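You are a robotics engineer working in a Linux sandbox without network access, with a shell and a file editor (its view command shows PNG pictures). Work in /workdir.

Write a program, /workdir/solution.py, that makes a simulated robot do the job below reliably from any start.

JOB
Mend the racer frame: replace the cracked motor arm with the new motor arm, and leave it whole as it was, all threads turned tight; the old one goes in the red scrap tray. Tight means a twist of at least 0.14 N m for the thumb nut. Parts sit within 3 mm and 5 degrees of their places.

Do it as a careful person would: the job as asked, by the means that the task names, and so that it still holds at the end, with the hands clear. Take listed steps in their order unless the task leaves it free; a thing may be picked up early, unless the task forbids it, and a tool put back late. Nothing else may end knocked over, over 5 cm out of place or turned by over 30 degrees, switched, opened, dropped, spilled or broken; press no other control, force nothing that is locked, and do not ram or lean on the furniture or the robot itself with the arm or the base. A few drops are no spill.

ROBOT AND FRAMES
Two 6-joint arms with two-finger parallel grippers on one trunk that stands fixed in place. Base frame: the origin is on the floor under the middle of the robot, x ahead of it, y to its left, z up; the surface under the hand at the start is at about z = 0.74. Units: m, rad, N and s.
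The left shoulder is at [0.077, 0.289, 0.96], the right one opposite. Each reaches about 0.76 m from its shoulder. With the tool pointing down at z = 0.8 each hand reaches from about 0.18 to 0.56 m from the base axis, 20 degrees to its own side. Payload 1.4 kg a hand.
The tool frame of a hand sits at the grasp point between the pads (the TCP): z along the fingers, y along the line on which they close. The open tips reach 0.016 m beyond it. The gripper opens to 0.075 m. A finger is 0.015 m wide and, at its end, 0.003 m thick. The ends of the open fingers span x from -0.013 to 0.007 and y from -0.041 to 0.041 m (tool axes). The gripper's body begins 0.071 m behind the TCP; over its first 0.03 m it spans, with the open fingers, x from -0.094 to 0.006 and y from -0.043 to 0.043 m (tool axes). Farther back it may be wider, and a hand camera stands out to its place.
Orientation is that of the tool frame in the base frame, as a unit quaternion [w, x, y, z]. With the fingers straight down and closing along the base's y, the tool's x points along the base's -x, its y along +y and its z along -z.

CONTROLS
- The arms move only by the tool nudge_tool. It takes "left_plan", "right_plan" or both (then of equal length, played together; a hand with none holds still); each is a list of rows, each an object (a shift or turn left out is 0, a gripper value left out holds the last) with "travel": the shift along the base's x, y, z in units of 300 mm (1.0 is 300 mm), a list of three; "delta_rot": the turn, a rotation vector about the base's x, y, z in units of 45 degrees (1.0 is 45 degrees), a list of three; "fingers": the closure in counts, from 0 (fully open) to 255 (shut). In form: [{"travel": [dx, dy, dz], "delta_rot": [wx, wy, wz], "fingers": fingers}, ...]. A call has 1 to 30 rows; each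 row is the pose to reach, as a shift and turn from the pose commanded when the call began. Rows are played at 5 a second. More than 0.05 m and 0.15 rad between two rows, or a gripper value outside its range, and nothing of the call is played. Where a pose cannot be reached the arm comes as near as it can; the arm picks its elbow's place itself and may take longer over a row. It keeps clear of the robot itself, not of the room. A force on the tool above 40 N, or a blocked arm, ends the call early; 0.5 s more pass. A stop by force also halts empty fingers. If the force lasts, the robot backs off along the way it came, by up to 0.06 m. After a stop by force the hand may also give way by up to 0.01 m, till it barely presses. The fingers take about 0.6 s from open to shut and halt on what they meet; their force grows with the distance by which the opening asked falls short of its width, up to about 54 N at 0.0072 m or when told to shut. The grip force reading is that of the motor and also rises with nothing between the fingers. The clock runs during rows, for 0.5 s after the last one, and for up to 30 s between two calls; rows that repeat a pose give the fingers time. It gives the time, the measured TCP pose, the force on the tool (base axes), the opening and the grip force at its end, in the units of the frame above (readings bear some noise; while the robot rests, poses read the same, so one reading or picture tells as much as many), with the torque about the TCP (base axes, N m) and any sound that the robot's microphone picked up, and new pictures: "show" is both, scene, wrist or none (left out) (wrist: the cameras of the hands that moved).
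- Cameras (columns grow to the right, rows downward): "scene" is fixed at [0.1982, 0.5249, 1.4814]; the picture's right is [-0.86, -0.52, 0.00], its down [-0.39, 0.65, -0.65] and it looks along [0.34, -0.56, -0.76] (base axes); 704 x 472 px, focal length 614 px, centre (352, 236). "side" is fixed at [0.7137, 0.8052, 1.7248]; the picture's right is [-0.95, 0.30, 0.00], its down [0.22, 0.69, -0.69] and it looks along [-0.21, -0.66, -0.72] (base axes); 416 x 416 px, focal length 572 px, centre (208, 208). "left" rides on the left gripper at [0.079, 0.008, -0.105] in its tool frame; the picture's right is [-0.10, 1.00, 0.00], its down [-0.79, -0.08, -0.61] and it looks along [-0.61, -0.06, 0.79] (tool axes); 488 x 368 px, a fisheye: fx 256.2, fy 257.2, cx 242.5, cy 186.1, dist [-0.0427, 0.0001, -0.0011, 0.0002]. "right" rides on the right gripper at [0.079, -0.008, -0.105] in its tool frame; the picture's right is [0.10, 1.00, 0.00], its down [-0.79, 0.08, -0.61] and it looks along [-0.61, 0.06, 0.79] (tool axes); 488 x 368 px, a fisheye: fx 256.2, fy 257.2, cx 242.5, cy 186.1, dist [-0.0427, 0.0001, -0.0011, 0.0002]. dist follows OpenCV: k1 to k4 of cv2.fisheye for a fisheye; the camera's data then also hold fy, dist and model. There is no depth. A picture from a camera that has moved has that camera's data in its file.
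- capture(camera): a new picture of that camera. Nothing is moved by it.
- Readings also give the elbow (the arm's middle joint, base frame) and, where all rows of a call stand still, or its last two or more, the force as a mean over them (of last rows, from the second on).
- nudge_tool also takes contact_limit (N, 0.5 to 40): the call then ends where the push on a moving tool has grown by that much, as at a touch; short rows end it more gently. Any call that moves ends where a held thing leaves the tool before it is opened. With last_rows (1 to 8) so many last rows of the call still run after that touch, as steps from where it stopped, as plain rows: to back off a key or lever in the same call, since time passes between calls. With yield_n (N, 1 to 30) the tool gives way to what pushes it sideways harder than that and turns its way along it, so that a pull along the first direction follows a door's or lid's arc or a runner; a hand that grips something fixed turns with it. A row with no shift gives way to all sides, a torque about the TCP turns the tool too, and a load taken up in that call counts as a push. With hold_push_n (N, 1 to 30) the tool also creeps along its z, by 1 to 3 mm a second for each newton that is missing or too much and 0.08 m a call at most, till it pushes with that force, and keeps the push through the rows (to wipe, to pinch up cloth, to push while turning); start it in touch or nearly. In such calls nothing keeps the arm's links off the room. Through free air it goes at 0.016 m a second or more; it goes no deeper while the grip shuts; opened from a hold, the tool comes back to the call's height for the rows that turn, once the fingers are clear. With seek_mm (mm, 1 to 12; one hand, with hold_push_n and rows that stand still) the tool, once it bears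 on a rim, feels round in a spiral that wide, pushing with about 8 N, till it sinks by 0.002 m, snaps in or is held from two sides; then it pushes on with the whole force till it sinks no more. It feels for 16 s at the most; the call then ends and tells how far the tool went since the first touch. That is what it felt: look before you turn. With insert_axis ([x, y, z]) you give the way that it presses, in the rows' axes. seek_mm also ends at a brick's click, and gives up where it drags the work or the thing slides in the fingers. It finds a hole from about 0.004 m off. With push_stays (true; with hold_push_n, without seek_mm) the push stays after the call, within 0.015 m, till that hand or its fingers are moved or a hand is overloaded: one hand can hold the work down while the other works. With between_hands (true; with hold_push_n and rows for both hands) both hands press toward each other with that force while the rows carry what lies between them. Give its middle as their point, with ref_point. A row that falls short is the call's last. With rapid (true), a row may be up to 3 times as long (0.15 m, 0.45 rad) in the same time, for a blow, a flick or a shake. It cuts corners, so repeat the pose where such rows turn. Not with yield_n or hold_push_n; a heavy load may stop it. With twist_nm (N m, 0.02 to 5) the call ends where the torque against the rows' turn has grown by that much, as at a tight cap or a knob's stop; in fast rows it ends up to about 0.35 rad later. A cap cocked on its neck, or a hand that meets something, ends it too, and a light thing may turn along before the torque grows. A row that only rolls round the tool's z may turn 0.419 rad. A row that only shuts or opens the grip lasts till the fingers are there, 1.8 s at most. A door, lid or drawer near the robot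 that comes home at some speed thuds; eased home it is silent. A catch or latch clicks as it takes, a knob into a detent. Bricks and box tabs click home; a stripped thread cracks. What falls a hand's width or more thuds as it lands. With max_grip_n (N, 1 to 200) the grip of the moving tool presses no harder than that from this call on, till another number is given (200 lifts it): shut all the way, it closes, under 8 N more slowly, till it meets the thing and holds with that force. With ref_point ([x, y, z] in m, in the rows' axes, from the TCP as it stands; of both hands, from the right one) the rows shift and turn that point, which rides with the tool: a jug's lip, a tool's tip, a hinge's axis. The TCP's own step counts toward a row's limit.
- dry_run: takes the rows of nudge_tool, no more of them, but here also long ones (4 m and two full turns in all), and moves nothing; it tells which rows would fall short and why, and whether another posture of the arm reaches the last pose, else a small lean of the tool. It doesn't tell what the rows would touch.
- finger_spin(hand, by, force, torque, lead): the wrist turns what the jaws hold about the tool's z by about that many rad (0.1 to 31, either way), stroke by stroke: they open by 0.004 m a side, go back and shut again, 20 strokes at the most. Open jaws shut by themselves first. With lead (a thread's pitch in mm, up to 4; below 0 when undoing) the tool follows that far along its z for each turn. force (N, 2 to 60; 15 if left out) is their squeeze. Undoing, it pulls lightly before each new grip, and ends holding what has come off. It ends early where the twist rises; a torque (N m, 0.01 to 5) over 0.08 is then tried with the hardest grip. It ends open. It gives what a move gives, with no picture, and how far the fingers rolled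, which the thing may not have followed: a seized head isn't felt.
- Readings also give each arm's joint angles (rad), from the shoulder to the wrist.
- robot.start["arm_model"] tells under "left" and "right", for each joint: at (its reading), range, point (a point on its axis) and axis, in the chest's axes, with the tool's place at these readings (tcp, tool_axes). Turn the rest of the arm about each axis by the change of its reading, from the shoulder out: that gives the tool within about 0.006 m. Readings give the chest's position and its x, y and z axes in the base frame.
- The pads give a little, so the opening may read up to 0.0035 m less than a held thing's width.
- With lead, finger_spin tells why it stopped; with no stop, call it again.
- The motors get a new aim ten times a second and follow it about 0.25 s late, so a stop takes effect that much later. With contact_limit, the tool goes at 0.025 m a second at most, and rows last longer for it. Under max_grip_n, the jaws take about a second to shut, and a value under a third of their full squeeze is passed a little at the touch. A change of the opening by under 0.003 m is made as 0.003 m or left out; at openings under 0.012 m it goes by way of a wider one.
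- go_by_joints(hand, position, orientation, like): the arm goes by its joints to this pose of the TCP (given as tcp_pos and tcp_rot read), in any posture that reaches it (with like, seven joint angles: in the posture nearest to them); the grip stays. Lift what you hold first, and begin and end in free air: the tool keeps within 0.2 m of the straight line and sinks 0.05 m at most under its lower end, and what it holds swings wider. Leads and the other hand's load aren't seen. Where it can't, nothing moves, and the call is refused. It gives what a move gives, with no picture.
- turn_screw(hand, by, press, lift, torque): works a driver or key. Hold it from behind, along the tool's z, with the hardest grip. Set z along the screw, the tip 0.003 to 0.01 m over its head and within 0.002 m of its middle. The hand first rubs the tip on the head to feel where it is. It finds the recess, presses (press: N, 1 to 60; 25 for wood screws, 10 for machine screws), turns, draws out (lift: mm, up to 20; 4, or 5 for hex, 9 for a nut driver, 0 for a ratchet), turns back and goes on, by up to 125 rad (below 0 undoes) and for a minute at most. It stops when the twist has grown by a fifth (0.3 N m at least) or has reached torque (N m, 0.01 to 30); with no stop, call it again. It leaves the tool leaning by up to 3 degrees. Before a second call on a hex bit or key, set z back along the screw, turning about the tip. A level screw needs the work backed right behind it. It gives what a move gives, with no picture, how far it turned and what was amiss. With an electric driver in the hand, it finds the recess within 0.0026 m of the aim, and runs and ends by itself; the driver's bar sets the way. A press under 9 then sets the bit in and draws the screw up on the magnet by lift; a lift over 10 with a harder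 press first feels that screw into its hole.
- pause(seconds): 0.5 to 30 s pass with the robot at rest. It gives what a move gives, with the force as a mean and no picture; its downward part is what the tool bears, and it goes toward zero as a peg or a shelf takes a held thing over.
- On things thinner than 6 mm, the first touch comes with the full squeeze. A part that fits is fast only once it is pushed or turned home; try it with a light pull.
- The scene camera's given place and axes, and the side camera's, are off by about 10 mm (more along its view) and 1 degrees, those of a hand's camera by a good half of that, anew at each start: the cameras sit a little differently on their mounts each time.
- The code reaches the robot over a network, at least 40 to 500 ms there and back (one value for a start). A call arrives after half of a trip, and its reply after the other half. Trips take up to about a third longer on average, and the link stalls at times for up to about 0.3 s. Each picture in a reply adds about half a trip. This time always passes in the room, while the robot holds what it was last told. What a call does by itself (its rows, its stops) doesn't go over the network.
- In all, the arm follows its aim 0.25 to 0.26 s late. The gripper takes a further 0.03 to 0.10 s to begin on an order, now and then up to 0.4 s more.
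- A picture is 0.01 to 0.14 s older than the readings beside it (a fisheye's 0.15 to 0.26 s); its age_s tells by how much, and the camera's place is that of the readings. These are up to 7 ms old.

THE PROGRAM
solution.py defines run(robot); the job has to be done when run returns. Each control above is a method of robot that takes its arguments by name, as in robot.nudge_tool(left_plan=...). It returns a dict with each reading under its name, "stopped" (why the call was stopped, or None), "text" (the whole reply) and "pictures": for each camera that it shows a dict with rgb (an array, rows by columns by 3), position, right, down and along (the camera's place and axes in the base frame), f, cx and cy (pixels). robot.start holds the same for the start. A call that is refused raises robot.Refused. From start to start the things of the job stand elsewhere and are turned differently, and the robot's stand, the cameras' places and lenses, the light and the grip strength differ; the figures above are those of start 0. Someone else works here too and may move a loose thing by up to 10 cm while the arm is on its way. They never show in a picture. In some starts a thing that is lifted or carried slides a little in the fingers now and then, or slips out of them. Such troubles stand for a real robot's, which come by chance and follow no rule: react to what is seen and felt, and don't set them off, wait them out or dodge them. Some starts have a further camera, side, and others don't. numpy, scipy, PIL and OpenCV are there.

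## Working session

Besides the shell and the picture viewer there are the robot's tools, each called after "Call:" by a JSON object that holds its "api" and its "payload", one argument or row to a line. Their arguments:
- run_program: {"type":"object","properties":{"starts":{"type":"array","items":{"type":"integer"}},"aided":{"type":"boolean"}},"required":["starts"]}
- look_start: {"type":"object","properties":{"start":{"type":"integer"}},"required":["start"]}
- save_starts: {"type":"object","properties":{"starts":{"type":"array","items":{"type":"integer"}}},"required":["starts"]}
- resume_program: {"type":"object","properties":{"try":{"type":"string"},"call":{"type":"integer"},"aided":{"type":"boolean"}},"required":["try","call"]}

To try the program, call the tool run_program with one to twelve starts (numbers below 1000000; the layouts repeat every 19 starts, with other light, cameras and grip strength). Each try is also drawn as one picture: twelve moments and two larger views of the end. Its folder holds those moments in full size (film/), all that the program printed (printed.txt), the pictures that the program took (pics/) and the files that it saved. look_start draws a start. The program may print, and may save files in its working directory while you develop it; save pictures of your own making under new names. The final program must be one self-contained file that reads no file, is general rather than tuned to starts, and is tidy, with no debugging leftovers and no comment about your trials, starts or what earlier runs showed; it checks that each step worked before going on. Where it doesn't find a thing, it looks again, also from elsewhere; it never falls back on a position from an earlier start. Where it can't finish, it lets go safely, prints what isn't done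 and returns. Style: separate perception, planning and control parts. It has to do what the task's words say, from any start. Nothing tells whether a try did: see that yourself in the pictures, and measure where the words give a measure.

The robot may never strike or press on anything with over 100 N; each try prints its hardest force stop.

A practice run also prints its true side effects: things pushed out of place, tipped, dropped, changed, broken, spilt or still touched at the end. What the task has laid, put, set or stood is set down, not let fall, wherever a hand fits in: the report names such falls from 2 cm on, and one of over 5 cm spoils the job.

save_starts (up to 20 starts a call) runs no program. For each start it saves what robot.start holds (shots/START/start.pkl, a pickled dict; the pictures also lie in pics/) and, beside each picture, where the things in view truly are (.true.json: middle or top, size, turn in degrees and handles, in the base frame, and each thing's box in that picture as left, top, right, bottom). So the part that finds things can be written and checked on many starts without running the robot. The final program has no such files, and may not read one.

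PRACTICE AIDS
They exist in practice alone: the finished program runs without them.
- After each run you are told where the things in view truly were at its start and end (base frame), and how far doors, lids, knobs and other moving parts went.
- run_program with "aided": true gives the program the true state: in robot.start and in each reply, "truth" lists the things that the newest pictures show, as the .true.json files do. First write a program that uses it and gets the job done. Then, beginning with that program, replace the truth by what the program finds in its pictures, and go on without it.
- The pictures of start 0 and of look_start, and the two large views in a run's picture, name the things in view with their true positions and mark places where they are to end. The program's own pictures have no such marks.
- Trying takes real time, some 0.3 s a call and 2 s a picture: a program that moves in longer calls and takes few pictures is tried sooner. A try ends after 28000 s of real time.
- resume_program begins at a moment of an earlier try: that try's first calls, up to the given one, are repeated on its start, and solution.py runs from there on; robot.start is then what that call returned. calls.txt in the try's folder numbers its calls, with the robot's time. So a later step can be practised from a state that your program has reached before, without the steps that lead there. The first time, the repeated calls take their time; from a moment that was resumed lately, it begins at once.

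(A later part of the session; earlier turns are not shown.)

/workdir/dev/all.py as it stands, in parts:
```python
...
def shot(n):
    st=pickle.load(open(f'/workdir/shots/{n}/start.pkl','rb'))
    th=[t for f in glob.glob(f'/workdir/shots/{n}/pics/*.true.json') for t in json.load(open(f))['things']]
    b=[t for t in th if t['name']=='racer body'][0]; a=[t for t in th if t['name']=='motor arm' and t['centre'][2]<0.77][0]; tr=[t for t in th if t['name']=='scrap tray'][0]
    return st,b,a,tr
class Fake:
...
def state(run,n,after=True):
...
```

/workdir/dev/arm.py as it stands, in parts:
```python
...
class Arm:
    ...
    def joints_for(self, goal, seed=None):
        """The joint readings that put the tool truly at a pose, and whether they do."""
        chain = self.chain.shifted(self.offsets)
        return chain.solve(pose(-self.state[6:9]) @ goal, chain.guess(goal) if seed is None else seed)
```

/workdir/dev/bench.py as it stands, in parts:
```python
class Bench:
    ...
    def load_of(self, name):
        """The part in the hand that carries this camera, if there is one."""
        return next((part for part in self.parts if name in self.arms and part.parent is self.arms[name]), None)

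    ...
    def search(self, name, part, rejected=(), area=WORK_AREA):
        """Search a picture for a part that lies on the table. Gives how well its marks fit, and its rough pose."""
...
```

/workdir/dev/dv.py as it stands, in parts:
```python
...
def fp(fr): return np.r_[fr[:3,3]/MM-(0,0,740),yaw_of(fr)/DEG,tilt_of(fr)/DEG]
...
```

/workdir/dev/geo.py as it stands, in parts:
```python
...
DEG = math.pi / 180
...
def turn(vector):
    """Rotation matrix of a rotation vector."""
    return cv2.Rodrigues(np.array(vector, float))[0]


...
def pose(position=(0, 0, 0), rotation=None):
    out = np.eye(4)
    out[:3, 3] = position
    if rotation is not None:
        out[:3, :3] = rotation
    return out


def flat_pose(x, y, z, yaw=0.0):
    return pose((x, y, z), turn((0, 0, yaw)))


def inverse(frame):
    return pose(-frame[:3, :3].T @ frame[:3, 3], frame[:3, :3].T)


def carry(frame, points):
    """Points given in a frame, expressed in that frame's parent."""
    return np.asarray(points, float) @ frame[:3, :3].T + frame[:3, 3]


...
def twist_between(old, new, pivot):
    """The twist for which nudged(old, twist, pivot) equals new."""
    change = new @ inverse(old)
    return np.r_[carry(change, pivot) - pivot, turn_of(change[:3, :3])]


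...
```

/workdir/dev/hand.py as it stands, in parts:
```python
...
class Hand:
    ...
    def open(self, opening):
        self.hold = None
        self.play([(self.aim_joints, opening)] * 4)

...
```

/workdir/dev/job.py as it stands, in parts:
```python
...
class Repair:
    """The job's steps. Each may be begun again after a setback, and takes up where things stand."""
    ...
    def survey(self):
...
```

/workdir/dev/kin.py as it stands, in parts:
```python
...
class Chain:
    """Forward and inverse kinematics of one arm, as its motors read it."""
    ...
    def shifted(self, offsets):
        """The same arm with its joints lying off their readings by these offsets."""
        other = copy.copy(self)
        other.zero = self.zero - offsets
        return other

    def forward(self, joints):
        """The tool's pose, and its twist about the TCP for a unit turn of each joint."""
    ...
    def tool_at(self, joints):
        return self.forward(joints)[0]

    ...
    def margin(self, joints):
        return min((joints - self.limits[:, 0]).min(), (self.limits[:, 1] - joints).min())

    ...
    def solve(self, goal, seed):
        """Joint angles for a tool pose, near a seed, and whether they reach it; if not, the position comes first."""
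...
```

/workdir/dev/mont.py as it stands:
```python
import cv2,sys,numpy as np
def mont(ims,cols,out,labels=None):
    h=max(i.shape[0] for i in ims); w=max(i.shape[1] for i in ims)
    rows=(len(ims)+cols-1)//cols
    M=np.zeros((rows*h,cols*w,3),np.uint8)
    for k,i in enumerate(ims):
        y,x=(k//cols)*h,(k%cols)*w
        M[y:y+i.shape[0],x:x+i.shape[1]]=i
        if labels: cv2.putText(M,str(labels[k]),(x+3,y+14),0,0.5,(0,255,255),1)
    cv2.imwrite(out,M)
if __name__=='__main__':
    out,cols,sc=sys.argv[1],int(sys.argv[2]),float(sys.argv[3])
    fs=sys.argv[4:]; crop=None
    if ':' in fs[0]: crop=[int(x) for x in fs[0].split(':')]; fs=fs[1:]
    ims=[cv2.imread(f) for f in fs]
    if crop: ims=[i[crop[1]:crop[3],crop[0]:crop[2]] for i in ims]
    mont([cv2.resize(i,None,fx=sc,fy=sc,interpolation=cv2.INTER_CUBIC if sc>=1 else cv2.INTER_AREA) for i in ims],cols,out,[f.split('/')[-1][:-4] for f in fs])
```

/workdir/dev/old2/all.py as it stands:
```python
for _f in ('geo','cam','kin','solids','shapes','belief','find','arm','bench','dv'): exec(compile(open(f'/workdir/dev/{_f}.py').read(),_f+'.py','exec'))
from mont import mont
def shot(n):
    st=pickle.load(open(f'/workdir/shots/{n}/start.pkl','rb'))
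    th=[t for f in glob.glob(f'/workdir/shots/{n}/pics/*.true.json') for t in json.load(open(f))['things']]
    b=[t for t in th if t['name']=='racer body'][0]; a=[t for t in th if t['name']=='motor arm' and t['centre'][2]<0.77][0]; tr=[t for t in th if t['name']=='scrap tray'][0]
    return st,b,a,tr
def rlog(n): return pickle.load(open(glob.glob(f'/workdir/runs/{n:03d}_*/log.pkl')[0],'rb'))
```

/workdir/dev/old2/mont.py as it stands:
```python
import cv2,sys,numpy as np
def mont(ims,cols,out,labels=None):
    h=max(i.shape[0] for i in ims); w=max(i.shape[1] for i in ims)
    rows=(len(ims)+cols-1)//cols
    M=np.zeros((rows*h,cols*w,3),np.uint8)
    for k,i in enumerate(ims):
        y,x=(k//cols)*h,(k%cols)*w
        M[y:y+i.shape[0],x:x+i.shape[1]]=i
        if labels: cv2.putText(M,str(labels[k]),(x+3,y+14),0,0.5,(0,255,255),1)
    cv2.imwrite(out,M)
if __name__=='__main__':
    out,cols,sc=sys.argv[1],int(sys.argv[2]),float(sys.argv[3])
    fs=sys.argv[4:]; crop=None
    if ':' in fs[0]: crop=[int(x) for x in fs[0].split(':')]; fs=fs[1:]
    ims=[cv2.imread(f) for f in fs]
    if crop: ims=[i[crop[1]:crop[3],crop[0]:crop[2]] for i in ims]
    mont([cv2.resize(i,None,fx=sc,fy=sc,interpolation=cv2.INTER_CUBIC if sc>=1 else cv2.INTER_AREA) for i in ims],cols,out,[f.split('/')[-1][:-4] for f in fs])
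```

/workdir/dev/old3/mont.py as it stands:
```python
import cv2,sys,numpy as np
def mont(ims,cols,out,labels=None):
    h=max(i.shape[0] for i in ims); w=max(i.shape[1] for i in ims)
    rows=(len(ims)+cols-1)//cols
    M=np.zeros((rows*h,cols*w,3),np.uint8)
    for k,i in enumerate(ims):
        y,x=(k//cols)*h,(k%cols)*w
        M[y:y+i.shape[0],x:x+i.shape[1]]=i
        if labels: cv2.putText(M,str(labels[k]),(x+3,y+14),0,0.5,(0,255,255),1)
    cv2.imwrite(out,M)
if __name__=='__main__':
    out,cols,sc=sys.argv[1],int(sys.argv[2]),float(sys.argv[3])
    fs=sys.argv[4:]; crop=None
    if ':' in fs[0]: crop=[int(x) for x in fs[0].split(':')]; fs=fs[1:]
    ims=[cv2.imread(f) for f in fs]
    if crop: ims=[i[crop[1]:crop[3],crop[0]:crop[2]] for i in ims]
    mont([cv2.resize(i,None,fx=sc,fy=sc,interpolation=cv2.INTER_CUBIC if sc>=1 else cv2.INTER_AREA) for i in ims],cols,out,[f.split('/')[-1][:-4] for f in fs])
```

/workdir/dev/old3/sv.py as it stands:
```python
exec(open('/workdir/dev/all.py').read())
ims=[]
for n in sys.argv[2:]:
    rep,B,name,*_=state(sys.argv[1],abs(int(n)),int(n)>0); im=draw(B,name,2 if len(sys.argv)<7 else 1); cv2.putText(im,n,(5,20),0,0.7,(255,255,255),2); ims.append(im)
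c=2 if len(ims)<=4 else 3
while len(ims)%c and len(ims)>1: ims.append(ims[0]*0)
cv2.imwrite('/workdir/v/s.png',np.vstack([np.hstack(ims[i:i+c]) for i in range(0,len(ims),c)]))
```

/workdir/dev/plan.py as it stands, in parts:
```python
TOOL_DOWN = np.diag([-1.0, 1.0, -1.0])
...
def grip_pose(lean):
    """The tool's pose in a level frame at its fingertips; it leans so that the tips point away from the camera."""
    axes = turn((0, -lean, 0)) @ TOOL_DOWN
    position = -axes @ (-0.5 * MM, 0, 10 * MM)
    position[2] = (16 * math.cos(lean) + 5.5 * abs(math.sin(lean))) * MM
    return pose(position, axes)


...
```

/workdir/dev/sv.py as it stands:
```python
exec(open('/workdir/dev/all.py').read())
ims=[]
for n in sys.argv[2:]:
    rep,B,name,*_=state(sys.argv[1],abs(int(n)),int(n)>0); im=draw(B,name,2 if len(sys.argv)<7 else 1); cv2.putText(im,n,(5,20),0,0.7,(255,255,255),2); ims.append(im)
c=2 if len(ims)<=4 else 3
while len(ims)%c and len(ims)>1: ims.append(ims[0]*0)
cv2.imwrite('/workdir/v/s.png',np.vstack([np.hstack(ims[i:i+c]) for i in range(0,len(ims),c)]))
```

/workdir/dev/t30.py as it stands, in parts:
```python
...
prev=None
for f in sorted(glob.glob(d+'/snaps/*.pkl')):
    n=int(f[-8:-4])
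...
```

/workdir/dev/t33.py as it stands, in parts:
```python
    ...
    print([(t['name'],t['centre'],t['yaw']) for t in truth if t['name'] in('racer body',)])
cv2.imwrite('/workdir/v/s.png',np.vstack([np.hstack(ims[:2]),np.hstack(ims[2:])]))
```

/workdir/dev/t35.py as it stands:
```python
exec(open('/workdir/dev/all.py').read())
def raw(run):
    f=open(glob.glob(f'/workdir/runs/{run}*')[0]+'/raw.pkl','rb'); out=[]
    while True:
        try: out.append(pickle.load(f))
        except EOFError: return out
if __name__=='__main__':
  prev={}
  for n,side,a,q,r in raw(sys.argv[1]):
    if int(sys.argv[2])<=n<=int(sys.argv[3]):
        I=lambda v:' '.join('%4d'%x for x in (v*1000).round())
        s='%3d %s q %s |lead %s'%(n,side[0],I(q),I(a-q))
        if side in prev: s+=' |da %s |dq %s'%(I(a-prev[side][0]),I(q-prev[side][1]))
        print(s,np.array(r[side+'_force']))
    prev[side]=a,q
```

```bash
cd /workdir/dev; cat > t36.py <<'E'
exec(open('/workdir/dev/t35.py').read().split("if __name__")[0])
run=sys.argv[1]; rep,B,*_=state(run,int(sys.argv[2])); 
I=lambda v:' '.join('%4d'%x for x in (np.array(v)*1000).round())
pa=None
for n,side,a,q,r in raw(run):
    if int(sys.argv[2])<=n<=int(sys.argv[3]):
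        C=B.arms[side].chain; A=C.tool_at(a); w,x,y,z=r[side+'_tcp_rot']; R=pose(r[side+'_tcp_pos'],Rotation.from_quat([x,y,z,w]).as_matrix())
        print(n,I(np.array(r[side+'_joint angles'])[[1,3,4]]),'|',I(q[[1,2,3]]),'| aim',I(a[[1,2,3]]),A[:3,3]*1000,'read-aim',twist_between(A,R,A[:3,3])/U,r['clock'],r['stopped'])
E
python3 t36.py 014_start7 49 75
```

```text
49 1297  304 1152 | 1296  304 1152 | aim 1305  337 1149 [585.7  60.5 836. ] read-aim [ 5.6 -2.4 14.5 -0.3 -2.1  0.4] 222.7 None
50 1374  339 1154 | 1373  338 1153 | aim 1373  359 1145 [570.8  62.3 792.7] read-aim [ 2.7 -0.3  5.4  0.1 -0.9 -0.2] 225.5 None
51 1365  351 1121 | 1365  351 1121 | aim 1347  375 1104 [579.2  56.3 803.7] read-aim [-0.8  2.1 -3.8  0.6  0.4  0.1] 227.3 None
52 1344  323 1129 | 1344  323 1129 | aim 1344  315 1133 [584.3  52.5 822.2] read-aim [ 0.8  2.4 -2.   0.5  0.   0.5] 228.8 None
53 1339  367 1112 | 1339  367 1111 | aim 1345  350 1114 [581.6  52.6 812.4] read-aim [-0.5  3.7 -1.8  0.6  0.3  0.6] 230.2 None
54 1332  379 1096 | 1332  379 1096 | aim 1332  353 1105 [584.4  50.2 818.8] read-aim [-1.7  4.7 -7.8  0.8  1.   0.8] 231.6 None
55 1337  354 1110 | 1337  354 1110 | aim 1326  359 1108 [583.3  49.9 820.5] read-aim [ 0.2  3.3 -4.8  0.7  0.4  0.6] 233.1 None
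56 1349  349 1124 | 1349  349 1124 | aim 1346  359 1120 [579.4  54.4 808.6] read-aim [ 1.1  1.2  1.3  0.6 -0.3  0.7] 234.5 None
57 1333  382 1107 | 1333  382 1107 | aim 1339  365 1115 [580.7  54.5 811.4] read-aim [-0.5  1.5 -2.1  0.7  0.2  0.5] 235.9 None
58 1337  365 1108 | 1336  364 1108 | aim 1325  368 1102 [585.2  54.  818.7] read-aim [-2.3  0.7 -5.4  0.5  0.7  0.4] 237.4 None
59 1300  449 1072 | 1300  449 1072 | aim 1328  367 1117 [582.9  57.6 816.3] read-aim [-3.8 -0.4 -6.9  0.   0.8  0.2] 238.8 None
60 1251  463 1018 | 1251  463 1018 | aim 1290  384 1064 [596.2  52.7 835.4] read-aim [-1.4 -1.8  0.3 -0.4  0.   0.1] 240.3 None
61 1260  487 1033 | 1259  487 1033 | aim 1320  399 1090 [584.4  58.8 812.2] read-aim [ 1.1 -3.9 10.2 -1.  -1.2  0.3] 241.7 None
62 1293  461 1056 | 1293  461 1056 | aim 1321  417 1085 [581.8  59.3 806.7] read-aim [ 0.4 -1.9  3.9 -0.1 -0.5  0.4] 243.1 None
63 1374  384 1070 | 1373  383 1070 | aim 1391  355 1089 [581.9  57.4 786.3] read-aim [ 1.  -1.1  2.2 -0.1 -0.4  0.1] 245.8 None
64 1358  394 1047 | 1357  394 1047 | aim 1367  361 1065 [589.4  53.9 799.3] read-aim [-1.5  0.4 -4.   0.3  0.2 -0.2] 247.3 None
65 1335  426 1033 | 1335  426 1033 | aim 1365  367 1071 [586.9  54.7 797.9] read-aim [ 0.3 -1.7  1.  -0.  -0.6 -0.3] 248.8 None
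66 1382  363 1086 | 1382  363 1086 | aim 1372  379 1077 [582.3  56.4 790. ] read-aim [-1.1 -0.7 -1.5  0.3  0.1  0.1] 250.3 None
67 1400  326 1114 | 1400  326 1114 | aim 1388  376 1095 [576.4  58.2 781.8] read-aim [ 3.8 -2.2  7.  -0.1 -1.   0.2] 251.8 None
68 1391  347 1091 | 1390  347 1091 | aim 1375  384 1073 [581.6  55.7 787.5] read-aim [ 1.  -0.2  1.5 -0.  -0.1  0.3] 253.3 None
69 1398  318 1110 | 1398  318 1110 | aim 1369  387 1067 [582.9  54.7 789.8] read-aim [ 0.4  1.4  2.2 -0.   0.4  0.3] 254.8 None
70 1344  438 1026 | 1344  438 1026 | aim 1357  382 1060 [587.2  53.  798.3] read-aim [-2.2  0.8 -7.6  0.1  0.6  0.2] 256.3 None
71 1365  382 1077 | 1365  382 1077 | aim 1361  388 1076 [581.5  54.9 793.2] read-aim [ 0.9 -0.4  0.2 -0.2 -0.1 -0.1] 257.8 None
72 1316  321 1169 | 1316  321 1170 | aim 1414  168 1243 [578.3  55.9 821.2] read-aim [ 1.5 -0.7 12.9 -0.3 -0.9  0.1] 260.5 None
73 1354  361 1119 | 1354  361 1119 | aim 1355  355 1126 [578.   55.6 804.2] read-aim [ 0.5  0.7 -1.1  0.  -0.   0.1] 262.8 None
74 1347  330 1147 | 1346  330 1147 | aim 1325  356 1138 [578.6  53.8 820.5] read-aim [ 1.3  2.  -4.8  0.4 -0.   0.1] 264.2 None
75 1302  417 1107 | 1301  417 1107 | aim 1320  378 1127 [577.1  53.2 817.2] read-aim [ 0.7  3.2 -0.5  0.3 -0.2  0.2] 265.8 None
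```

```bash
cd /workdir/dev; cat > t37.py <<'E'
exec(open('/workdir/dev/all.py').read())
rep,B,*_=state('014_start7',71); A=B.arms['left']; C=A.chain
print(A.offsets*1000, A.state[6:9]*1000)
print('points',C.points*1000)
for q3 in (0.1,0.2,0.25,0.3,0.4,0.5,0.6,0.7,0.8):
    q=A.joints.copy(); q[2]=q3
    fr=np.eye(4)
    for i in range(3):
        r=turn(C.axes[i]*(q-C.zero)[i]); fr=fr@pose(C.points[i]-r@C.points[i],r)
    print(q3,'%.1f'%(np.linalg.norm(carry(fr,C.points[3])-C.points[1])*1000),end='; ')
print()
hs=np.arange(-90,91,15); print('     ',hs)
for off in ('true','zero'):
  if off=='zero': A.state=A.state*0
  for y in (0.05,0.1,0.15,0.2):
    for lean in (20,25,30,35,40):
        o=[]
        for h in hs:
            q,ok=A.joints_for(flat_pose(0.582+(0.003 if off=='true' else 0),y+(0.012 if off=='true' else 0),0.74+0.04,h*DEG)@grip_pose(lean*DEG))
            o.append('%4d%s'%(q[2]*1000,'*' if C.margin(q)<0.06 else ' ') if ok else '   - ')
        print(off,y,lean,''.join(o))
E
python3 t37.py
```

```text
[-86.6  18.4  42.4 -79.8  -4.3 -62.4] [-33.  -30.3  22.1]
points [[  60.1  300.1  918.9]
 [  77.8  290.8  959.8]
 [ 116.8  270.4 1220.1]
 [ 339.8  153.4 1206.8]
 [ 373.7  135.6 1132.2]
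 [ 338.4  154.6 1097.6]]
0.1 515.1; 0.2 516.2; 0.25 516.3; 0.3 516.1; 0.4 514.7; 0.5 512.0; 0.6 508.0; 0.7 502.8; 0.8 496.3; 
      [-90 -75 -60 -45 -30 -15   0  15  30  45  60  75  90]
true 0.05 20    -    -    -    -    -    -    -    -    -    -    -    -    - 
true 0.05 25    -    -    -    -  435  455  268    -    -    -    -    -    - 
true 0.05 30    -    -  483  727  822  833  764  579    -    -    -    -    - 
true 0.05 35    -    -  773  961 1046 1056  993  839  489    -    -    -    - 
true 0.05 40    -  581  955 1134 1218 1228 1165 1017  724    -    -    -    - 
true 0.1 20    -    -    -    -    -    -    -    -    -    -    -    -    - 
true 0.1 25    -    -  291  618  727  757  720  601    -    -    -    -    - 
true 0.1 30    -    -  691  884  979 1007  973  870  661    -    -    -    - 
true 0.1 35    -  497  886 1071 1166 1194 1160 1056  859  409    -    -    - 
true 0.1 40    -  678 1033 1220 1319 1348 1312 1206 1006  618    -    -    - 
true 0.15 20    -    -    -  365  530  581  566  477    -    -    -    -    - 
true 0.15 25    -    -  544  753  857  898  886  819  677  325    -    -    - 
true 0.15 30    -  284  773  965 1069 1112 1099 1030  891  634    -    -    - 
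true 0.15 35    -  552  931 1127 1237 1282 1269 1196 1051  796    -    -    - 
true 0.15 40    -  684 1057 1262 1378 1426 1412 1334 1182  919    -    -    - 
true 0.2 20    -    -    -  520  646  701  706  663  556  203    -    -    - 
true 0.2 25    -    -  595  803  916  970  975  931  833  652    -    -    - 
true 0.2 30    -  215  783  989 1108 1166 1172 1125 1020  837  474    -    - 
true 0.2 35    -  491  920 1137 1265 1328 1334 1283 1170  976  625    -    - 
true 0.2 40    -  601 1032 1262 1398 1466 1472 1418 1297 1091  728    -    - 
zero 0.05 20    -    -    -    -    -    -    -    -    -    -    -    -    - 
zero 0.05 25    -    -  554  715  772  757  666  407    -    -    -    -    - 
zero 0.05 30    -  587  854  981 1031 1019  939  770  240    -    -    -    - 
zero 0.05 35    -  812 1048 1173 1224 1211 1131  969  648    -    -    -    - 
zero 0.05 40  413  968 1201 1329 1382 1368 1286 1121  818    -    -    -    - 
zero 0.1 20    -    -  537  670  728  733  687  574    -    -    -    -    - 
zero 0.1 25    -  618  833  947 1002 1007  963  862  676    -    -    -    - 
zero 0.1 30    -  815 1023 1144 1202 1208 1160 1054  868  488    -    -    - 
zero 0.1 35  518  956 1175 1304 1367 1372 1321 1207 1011  653    -    -    - 
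zero 0.1 40  638 1071 1303 1440 1508 1514 1459 1337 1129  762    -    -    - 
zero 0.15 20    -  619  780  875  927  942  922  865  763  588    -    -    - 
zero 0.15 25  450  795  972 1081 1142 1159 1136 1069  952  763  319    -    - 
zero 0.15 30  570  924 1122 1246 1315 1335 1308 1232 1100  888  480    -    - 
zero 0.15 35  646 1028 1248 1386 1463 1485 1456 1371 1223  989  555    -    - 
zero 0.15 40  699 1117 1358 1510 1593 1618 1585 1493 1331 1074  602    -    - 
zero 0.2 20  532  755  891  982 1037 1061 1054 1017  947  837  672  290    - 
zero 0.2 25  595  872 1042 1156 1224 1254 1245 1199 1111  975  769  275    - 
zero 0.2 30  636  966 1168 1301 1382 1416 1406 1352 1249 1088  844    -    - 
zero 0.2 35  661 1045 1276 1428 1520 1558 1547 1486 1368 1184  903    -    - 
zero 0.2 40  671 1112 1372 1541 1642 1685 1673 1604 1475 1269  952    -    - 
```

```bash
cd /workdir/dev; cat > t38.py <<'E'
exec(open('/workdir/dev/t35.py').read().split("if __name__")[0])
out={}
for run in ('014_start3','014_start4','014_start7'):
    d=glob.glob(f'/workdir/runs/{run}*')[0]; R={n:(side,a,q,r) for n,side,a,q,r in raw(run)}
    L={int(l[1:l.index(']')]):l for l in open(d+'/dbg.txt') if ' tip ' in l}
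    rows=[]
    for f in sorted(glob.glob(d+'/snaps/*.pkl')):
        n=int(f[-8:-4]); rep,B,name,t,_,truth=state(run,n)
        import re
        m=re.search(r' racer (\d+)/',L[n]); good=int(m.group(1)) if m else 0
        rows.append(dict(n=n,side=name,good=good,cam=inverse(B.jig.world)@B.cameras[name].world,jig=B.jig.world,mount=B.cameras[name].state,state=B.arms[name].state,q=R[n][2],a=R[n][1],F=np.array(R[n][3][name+'_force']),load=B.load_of(name) is not None,w=B.arms[name].opening))
    out[run]=dict(rows=rows,chain={s:B.arms[s].chain for s in B.arms},raw=R)
for r in out.values(): r['chain']={s:c.__dict__ for s,c in r['chain'].items()}
pickle.dump(out,open('looks.pkl','wb'))
E
time python3 t38.py
cat > t39.py <<'E'
exec(open('/workdir/dev/all.py').read())
D=pickle.load(open('looks.pkl','rb'))
X=[];Y=[]
for run,d in D.items():
    C=Chain.__new__(Chain); C.__dict__.update(d['chain']['left'])
    rows=[r for r in d['rows'] if r['side']=='left' and r['good']>400]
    for p,r in zip(rows,rows[1:]):
        if r['n']!=p['n']+1 or r['q'][2]<0.8 or np.abs(r['q']-p['q']).max()>0.1 or abs(r['F']).max()>3 or abs(p['F']).max()>3: continue
        def err(x):
            ch=C.shifted(r['state'][:6]); T=pose(-r['state'][6:9])@r['jig']@x['cam']@inverse(r['mount'])
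            M,J=ch.forward(x['q']); return np.linalg.solve(J,twist_between(M,T,M[:3,3])),twist_between(M,T,M[:3,3])
        (e1,t1),(e0,t0)=err(r),err(p)
        X.append((r['q']-p['q'],(r['a']-r['q'])-(p['a']-p['q']),r['a']-r['q'])); Y.append((e1-e0,t1-t0))
X=np.array(X)*1000;Y=np.array(Y)*1000; print(len(X),'tcp innov sd',Y[:,1].std(0))
for j in range(6):
    A=np.column_stack([np.clip(X[:,0,j],-4,4),np.clip(X[:,0,j],-12,12),X[:,1,j]]); y=Y[:,0,j]
    c=np.linalg.lstsq(A,y,rcond=None)[0]; still=np.abs(X[:,0,j])<1.5
    print(j,'sd %.1f -> %.1f'%(y.std(),(y-A@c).std()),np.array2string(c,precision=2),'still sd %.1f (%d)'%(y[still].std(),still.sum()))
import matplotlib; matplotlib.use('Agg'); import matplotlib.pyplot as plt
f,ax=plt.subplots(3,6,figsize=(18,9))
for j in range(6):
    ax[0,j].plot(X[:,0,j],Y[:,0,j],'.'); ax[0,j].set_xlim(-40,40); ax[0,j].set_title('derr vs dq %d'%j); ax[1,j].plot(X[:,1,j],Y[:,0,j],'.'); ax[1,j].set_title('derr vs dlead'); ax[2,j].plot(X[:,0,j],X[:,2,j],'.'); ax[2,j].set_xlim(-60,60); ax[2,j].set_title('lead vs dq'); [a.grid() for a in ax[:,j]]
plt.tight_layout(); plt.savefig('/workdir/v/s.png',dpi=80)
E
python3 t39.py
```

```text
254 tcp innov sd [0.3 0.4 0.3 0.8 1.  1.2]
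0 sd 1.0 -> 0.7 [-0.99  0.42 -0.12] still sd 0.5 (181)
1 sd 0.8 -> 0.7 [-0.1   0.05 -0.04] still sd 0.7 (145)
2 sd 1.2 -> 1.2 [-0.16  0.07 -0.01] still sd 0.6 (132)
3 sd 1.3 -> 1.2 [ 0.03 -0.04 -0.05] still sd 0.5 (81)
4 sd 0.8 -> 0.7 [ 0.   -0.13 -0.05] still sd 0.5 (192)
5 sd 0.7 -> 0.6 [-0.37  0.19 -0.01] still sd 0.6 (180)
real	0m6.216s
user	0m6.279s
sys	0m0.572s
Traceback (most recent call last):
  File "/workdir/dev/t39.py", line 19, in <module>
    import matplotlib; matplotlib.use('Agg'); import matplotlib.pyplot as plt
    ^^^^^^^^^^^^^^^^^
ModuleNotFoundError: No module named 'matplotlib'
```

```bash
cd /workdir/runs; f=014_start4/dbg.txt; sed -n '/STEP 4/,$p' $f | cut -c1-200; sed -n '/STEP 2/,/STEP 3/p' $f | grep -B7 -A3 SETBACK | cut -c1-150; cd ../dev; python3 sv.py 014_start4 -169 169 -170 171
```

```text
[168] ==== STEP 4 putting the cracked arm in the scrap tray
    hold ('right', 180, 30)
[168] -- rest
[169] -- close_in
[170] BAD tip [487.7 106.1  78.2  46.9] w34.4 F[-1.5 -2.2  3.4] !racer 236/838 (crk 4/84) | crack true [481 101  40] y-135 t0 err [1.9 2.1 0.5]
    register right False
[170] SETBACK the cracked motor arm was not where it was expected
[170] ==== STEP 4 putting the cracked arm in the scrap tray
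    hold ('right', 180, 30)
[170] -- rest
[170] -- close_in
[171] BAD tip [480.5 100.5  65.8  47. ] w34.4 F[-4.1 -6.1  1.8] !racer 213/809 (crk 5/77) | crack true [481 101  40] y-135 t0 err [1.9 2.1 0.5]
    register right False
[171] SETBACK the cracked motor arm was not where it was expected
[171] ==== STEP 4 putting the cracked arm in the scrap tray
    hold ('right', 180, 30)
[171] -- rest
[171] -- close_in
[172] BAD tip [480.9 100.1  65.7  47. ] w34.4 F[-4.  -5.1 -0.4] !racer 221/810 (crk 5/77) | crack true [482 101  40] y-135 t0 err [0.9 2.1 0.5]
    register right False
[172] SETBACK the cracked motor arm was not where it was expected
      turns 3.77
[95] ok  tip [594.5 152.1  48.1 -85.3] w32.8 F[ 2.5 -0.2 -0.2] racer 566/686 (crk 58/68 n1 67/73 plate 109/152) h 3.87 | thumb true [582 150  45] y-17
[96] ok  tip [587.8 154.6  37.4 -84.6] w32.8 F[-0.7 -0.8 -0.2] racer 513/628 (crk 68/77 n1 58/73 plate 101/127) h 3.90 | thumb true [582 150  45] y-17
[97] ok  tip [590.7 154.4  37.8 -84.9] w32.8 F[ 5.1 -0.6 -1.6] racer 516/636 (crk 67/74 n1 63/76 plate 108/137) h 3.86 | thumb true [582 150  45] y-17
[98] ok  tip [590.9 154.3  38.2 -85. ] w32.8 F[-1.1  0.2 -0.1] racer 529/636 (crk 65/74 n1 67/75 plate 117/138) h 3.85 | thumb true [582 150  45] y-17
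[99] ok  tip [593.1 153.6  45.6 -85.3] w32.8 F[ 1.4 -0.8  0.3] racer 565/670 (crk 55/66 n1 62/73 plate 122/147) h 3.84 | thumb true [582 150  45] y-17
[100]     T [-0.03, -0.06, -0.03] F [-4.3, 1.7, 2.4] w0.0 g11
[100] SETBACK the fingers did not shut on the thumb nut
[100] ==== STEP 2 taking a thumb nut off
[100] -- rest
[100] -- close_inTraceback (most recent call last):
  File "/workdir/dev/sv.py", line 4, in <module>
    rep,B,name,*_=state(sys.argv[1],abs(int(n)),int(n)>0); im=draw(B,name,2 if len(sys.argv)<7 else 1); cv2.putText(im,n,(5,20),0,0.7,(255,255,255),2); ims.append(im)
                  ~~~~~^^^^^^^^^^^^^^^^^^^^^^^^^^^^^^^^^^
  File "<string>", line 18, in state
FileNotFoundError: [Errno 2] No such file or directory: '/workdir/runs/014_start4/snaps/0169.pkl'
```

View /workdir/v/s.png

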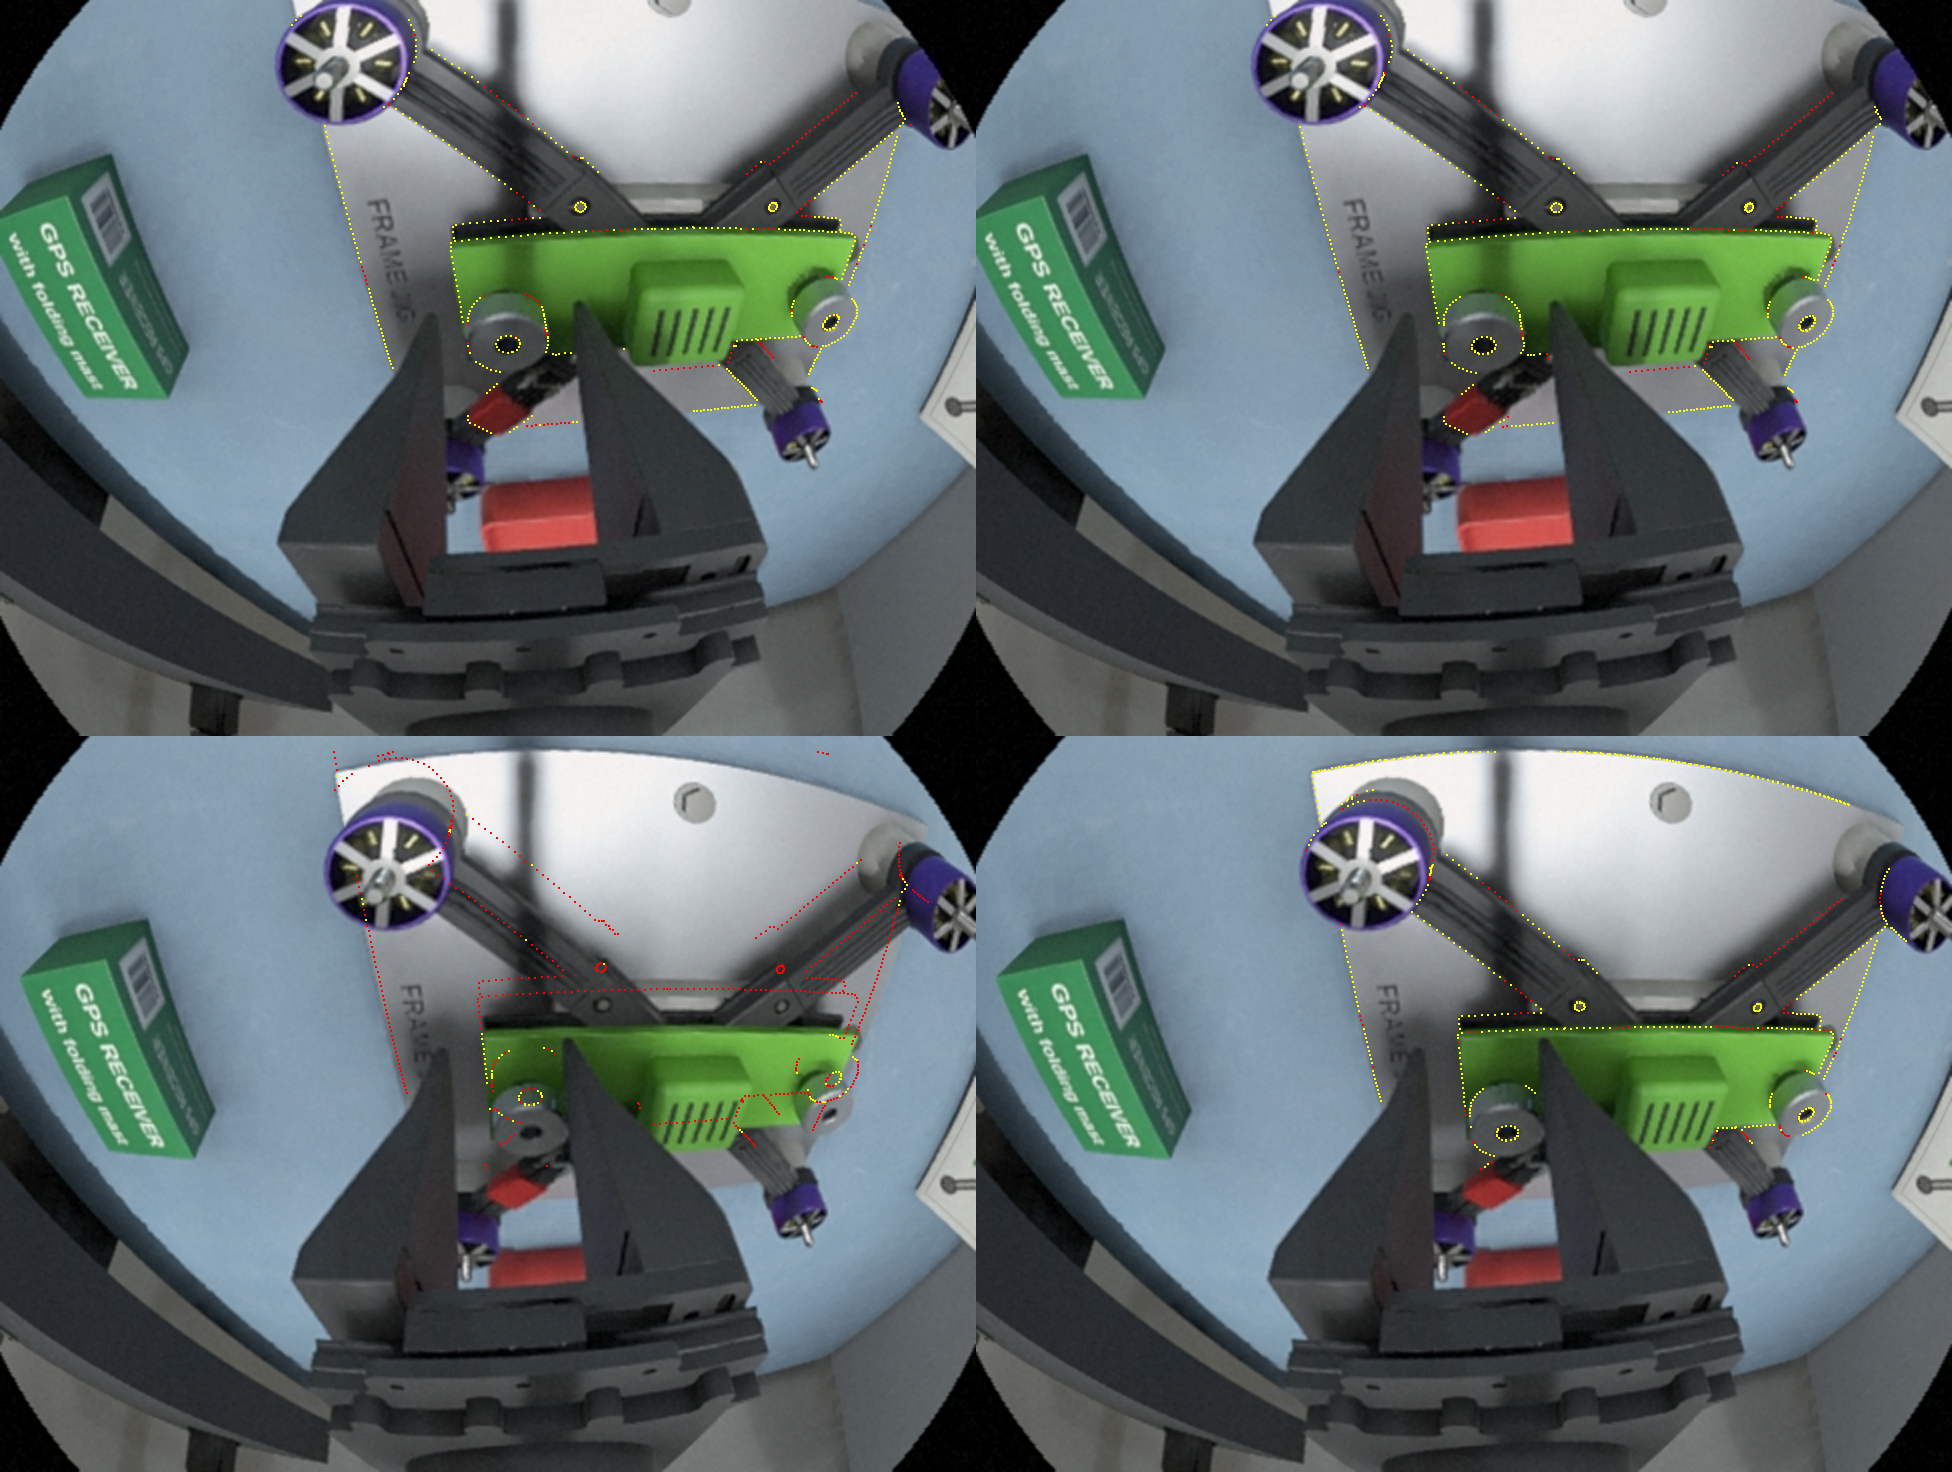

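```bash
cd /workdir/dev; sed -i 's/im=draw(B,name,2 if len(sys.argv)<7 else 1)/im=draw(B,name,2 if len(sys.argv)<5 else 1)/; s/^c=2 if len(ims)<=4 else 3/c=2 if len(ims) in (2,4) else 3/' sv.py; python3 sv.py 014_start4 -170 -171 -172; python3 t35.py 014_start4 168 172
```

```text
168 l q  -21  511 1962  480 1538   17 |lead    0  -14   -6    6   -2    0 |da    0 -111  -33  147    5   -2 |dq    0  -78  -28  117    2    0 [-0.6  0.8 -0.8]
169 l q -316 -195 2248  927 1499 -269 |lead   -6  -11    3   18   -8  -11 |da -300 -703  295  459  -46 -297 |dq -295 -706  286  447  -39 -286 [ 1.6  0.9 -0.2]
170 r q  814 1359  343  881 1525  -61 |lead    7   34  -56   28    0    6 |da  984 1557 -1951   69   27  171 |dq  976 1511 -1884   28   20  162 [-1.5 -2.2  3.4]
171 r q  815 1356  383  884 1522  -63 |lead    4   37  -96   30   -3   -1 |da   -3    0    0    5   -6   -9 |dq    1   -2   41    3   -3   -2 [-4.1 -6.1  1.8]
172 r q  815 1348  401  873 1523  -63 |lead    2  122 -271  121    1    2 |da   -2   76 -157   80    5    3 |dq   -1   -8   18  -11    1    0 [-4.  -5.1 -0.4]
```

View /workdir/v/s.png

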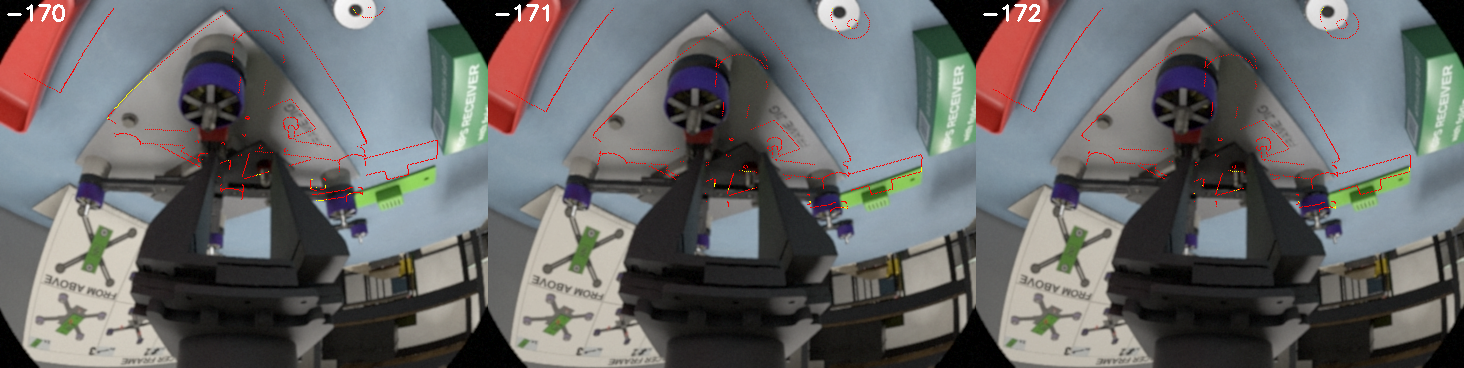

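```bash
cd /workdir/dev; cat > t40.py <<'E'
exec(open('/workdir/dev/all.py').read())
np.set_printoptions(precision=1)
# true-read error at the start pose, all layouts, both hands
for n in range(0,19):
    st,b,a,tr=shot(n); rep=Repair(Fake(st)); rep.survey(); B=rep.bench
    true=flat_pose(*b['centre'][:2],0.74); s='%2d'%n
    for side in ('left','right'):
        A=B.arms[side]; W=true@inverse(B.body.world)@A.world
        s+='  %s %s'%(side[0],twist_between(A.read,W,A.read[:3,3])/U)
    print(s)
E
python3 t40.py; cat > t41.py <<'E'
exec(open('/workdir/dev/all.py').read())
D=pickle.load(open('looks.pkl','rb'))
for run,jig in (('014_start3',(0.48,0.15)),('014_start4',(0.53,0.15)),('014_start7',(0.53,0.05))):
    d=D[run]; last=None; print(run)
    for r in d['rows']:
        if r['good']<300: continue
        C=Chain.__new__(Chain); C.__dict__.update(d['chain'][r['side']])
        if last is not None and np.abs(r['q']-last).max()<0.3: continue
        last=r['q']; W=flat_pose(*jig,0.74)@r['cam']@inverse(r['mount']); R=C.tool_at(r['q'])
        if r['n']<260: print('%3d'%r['n'],r['side'][0],r['good'],(r['q']*100).round().astype(int),fp(R@pose((0,0,0),TOOL_DOWN)),twist_between(R,W,R[:3,3])/U)
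E
python3 t41.py
```

```text
 0  l [-6.1  5.5  5.4  0.2 -1.6 -2.5]  r [-12.2  -1.6  14.7  -1.8  -0.8  -3.6]
 1  l [-3.6  2.6 15.2  0.7  2.8  1.6]  r [  1.8 -21.2   2.5  -4.3   3.   -2.4]
 2  l [-5.3  5.5  4.3 -1.8  0.6 -3.5]  r [-29.2   5.1  13.7   0.4  -3.4  -1.6]
 3  l [-7.7 -3.1 15.3  4.1 -0.4 -0.2]  r [-9.1 -1.  11.5  1.5 -0.8  1.7]
 4  l [-4.2  2.9  5.1  0.8 -1.5 -2.3]  r [-24.  -50.2  12.   -2.8   0.6  -4.5]
 5  l [-4.5  5.8  5.9  1.4 -0.1 -0.4]  r [-20.4 -10.6  11.6  -3.3  -1.1  -2.8]
 6  l [-2.   6.4 14.9  4.3  4.6 -0.8]  r [-4.9 -5.3 12.4 -1.2  0.6 -1.7]
 7  l [-7.5 -5.8  8.6 -0.4 -3.3  0.1]  r [-36.8 -54.3  42.8   1.2   2.6   0.4]
 8  l [-5.8 -1.2  5.3 -0.5 -2.5  1.5]  r [-17.2  -3.9  10.5  -3.1  -1.1   2.5]
 9  l [-8.5 -0.8 12.8  1.  -1.6  1.8]  r [-14.7  -7.1  16.    1.    0.4  -1.5]
10  l [-3.6  0.7  6.5  1.7 -3.6 -2.7]  r [-5.2 -6.7 16.8 -0.8  2.4 -1. ]
11  l [-6.6 -4.8 16.8  0.6 -0.7  1.2]  r [-5.2 -6.8  4.6 -0.4  0.3 -0.2]
12  l [-5.3  3.7  4.2  0.9 -1.1 -0.9]  r [-6.  -5.8 14.  -1.7  1.4 -0.3]
13  l [-3.5  2.5  6.6 -0.7 -2.6  1.2]  r [-16.2  -2.1  18.3  -0.9  -1.    4.2]
14  l [-1.3  0.5 12.7  1.3 -2.4  2.2]  r [-10.6  -6.7  10.4  -1.7   0.9  -2.3]
15  l [-4.3  3.9  5.3 -0.5  0.3 -1.8]  r [-21.6   8.8  11.9   1.7  -4.2  -1.7]
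16  l [-5.1  8.3  7.2  0.6  2.6  1.2]  r [-3.7 -5.2 15.9 -3.3  0.8  0.3]
17  l [-5.9 -4.1 17.1  0.9 -0.6  0.5]  r [-7.9 -1.8 16.  -0.9  1.  -2.5]
18  l [-10.4  17.    5.7  -1.   -2.2   3.9]  r [-1.9 -7.7 20.6 -4.   1.5  2.9]
014_start3
  2 l 717 [  38   60  169   78  134 -118] [427.5 157.   76.1 -89.6  13.9] [-0.1  2.6  2.6  3.2 -1.1 -0.3]
 46 l 619 [ 35  65 169  86 170 194] [427.1 146.9  57.9  90.9   8.2] [ 0.3 -0.7  2.2  2.6 -1.  -0.6]
 57 l 849 [  33  106   78  123  136 -124] [540.4 142.7  97.  -90.6  12.6] [-0.5 -0.3  4.9  2.9 -1.9 -0. ]
102 l 547 [ 27 106  93 121 169 186] [534.3 143.9  60.1  90.7   7.5] [ 0.6 -0.5  2.   2.2 -1.5 -0.6]
113 l 806 [ 32  78 130  88 158  32] [484.4 146.1  97.    0.3  10.5] [-1.9 -1.2  1.7  2.4 -0.9 -0.3]
126 l 427 [ -6  33 202  62 151  -5] [380.5 313.8  96.9   0.6  10.7] [-8.8  3.5  6.4  2.7  0.2 -0. ]
132 r 730 [ 82 115  69 100 159   4] [432.6  95.6  80.   44.2  17.6] [-5.7  0.5  1.1  1.2 -1.2  1.5]
162 l 814 [ 43  67 150  92 168 121] [429.9 106.5  92.7  45.3   6.6] [-2.  -1.2  0.8  2.5 -1.  -0.2]
014_start4
  2 l 796 [  35   80  130  100  139 -118] [480.3 154.6  86.1 -88.1  10.8] [ 1.7  2.3  2.1  1.  -1.9 -1.9]
 35 l 594 [ 31  83 137 102 173 191] [478.5 150.1  59.1  91.5   9.9] [-1.8 -2.4  1.1  1.1 -0.9 -2.5]
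 41 l 666 [ -3  85 115  96 153   1] [525.6 306.2 101.7   2.3  10.4] [-3.7 -0.   3.7  1.9 -0.8 -2.5]
 47 l 714 [  22  132   33  139  113 -120] [575.1 152.3  86.  -81.6  25.9] [ 1.5  1.8 -0.3  1.6 -2.2 -2. ]
139 l 595 [ 33 129  49 124 196 131] [582.7 147.4  58.4  58.   23.3] [-3.  -1.8  0.3  1.6 -0.1 -2.5]
146 l 488 [ 65  36 202  41 181  64] [370.7  83.8  94.2   2.7  24.7] [-2.9 -0.8 -0.5  2.5 -1.7 -2.1]
151 l 748 [ 29 101  89 109 159  33] [527.5 149.3  97.1   2.8   9.1] [-2.4 -2.1  1.1  1.7 -1.  -2.7]
163 l 350 [ -4  40 191  66 153   2] [403.  305.1  99.7   3.1  10.4] [-6.1  2.2  4.8  1.9 -0.6 -2.6]
014_start7
  2 l 722 [  54  104   88  117  140 -102] [483.2  57.3  82.1 -89.4  10.1] [-0.6 -1.6  3.8 -0.4 -2.2  0.5]
 38 l 643 [ 51 106  94 127 173 200] [478.3  53.8  56.6  84.6  11.8] [-1.2 -6.4  3.5 -1.  -2.7  0.2]
 49 l 635 [ 37 130  30 115 119 -78] [591.4  57.9 110.5 -70.8  31. ] [ 6.  -6.4 19.4 -0.8 -5.3  0.3]
```

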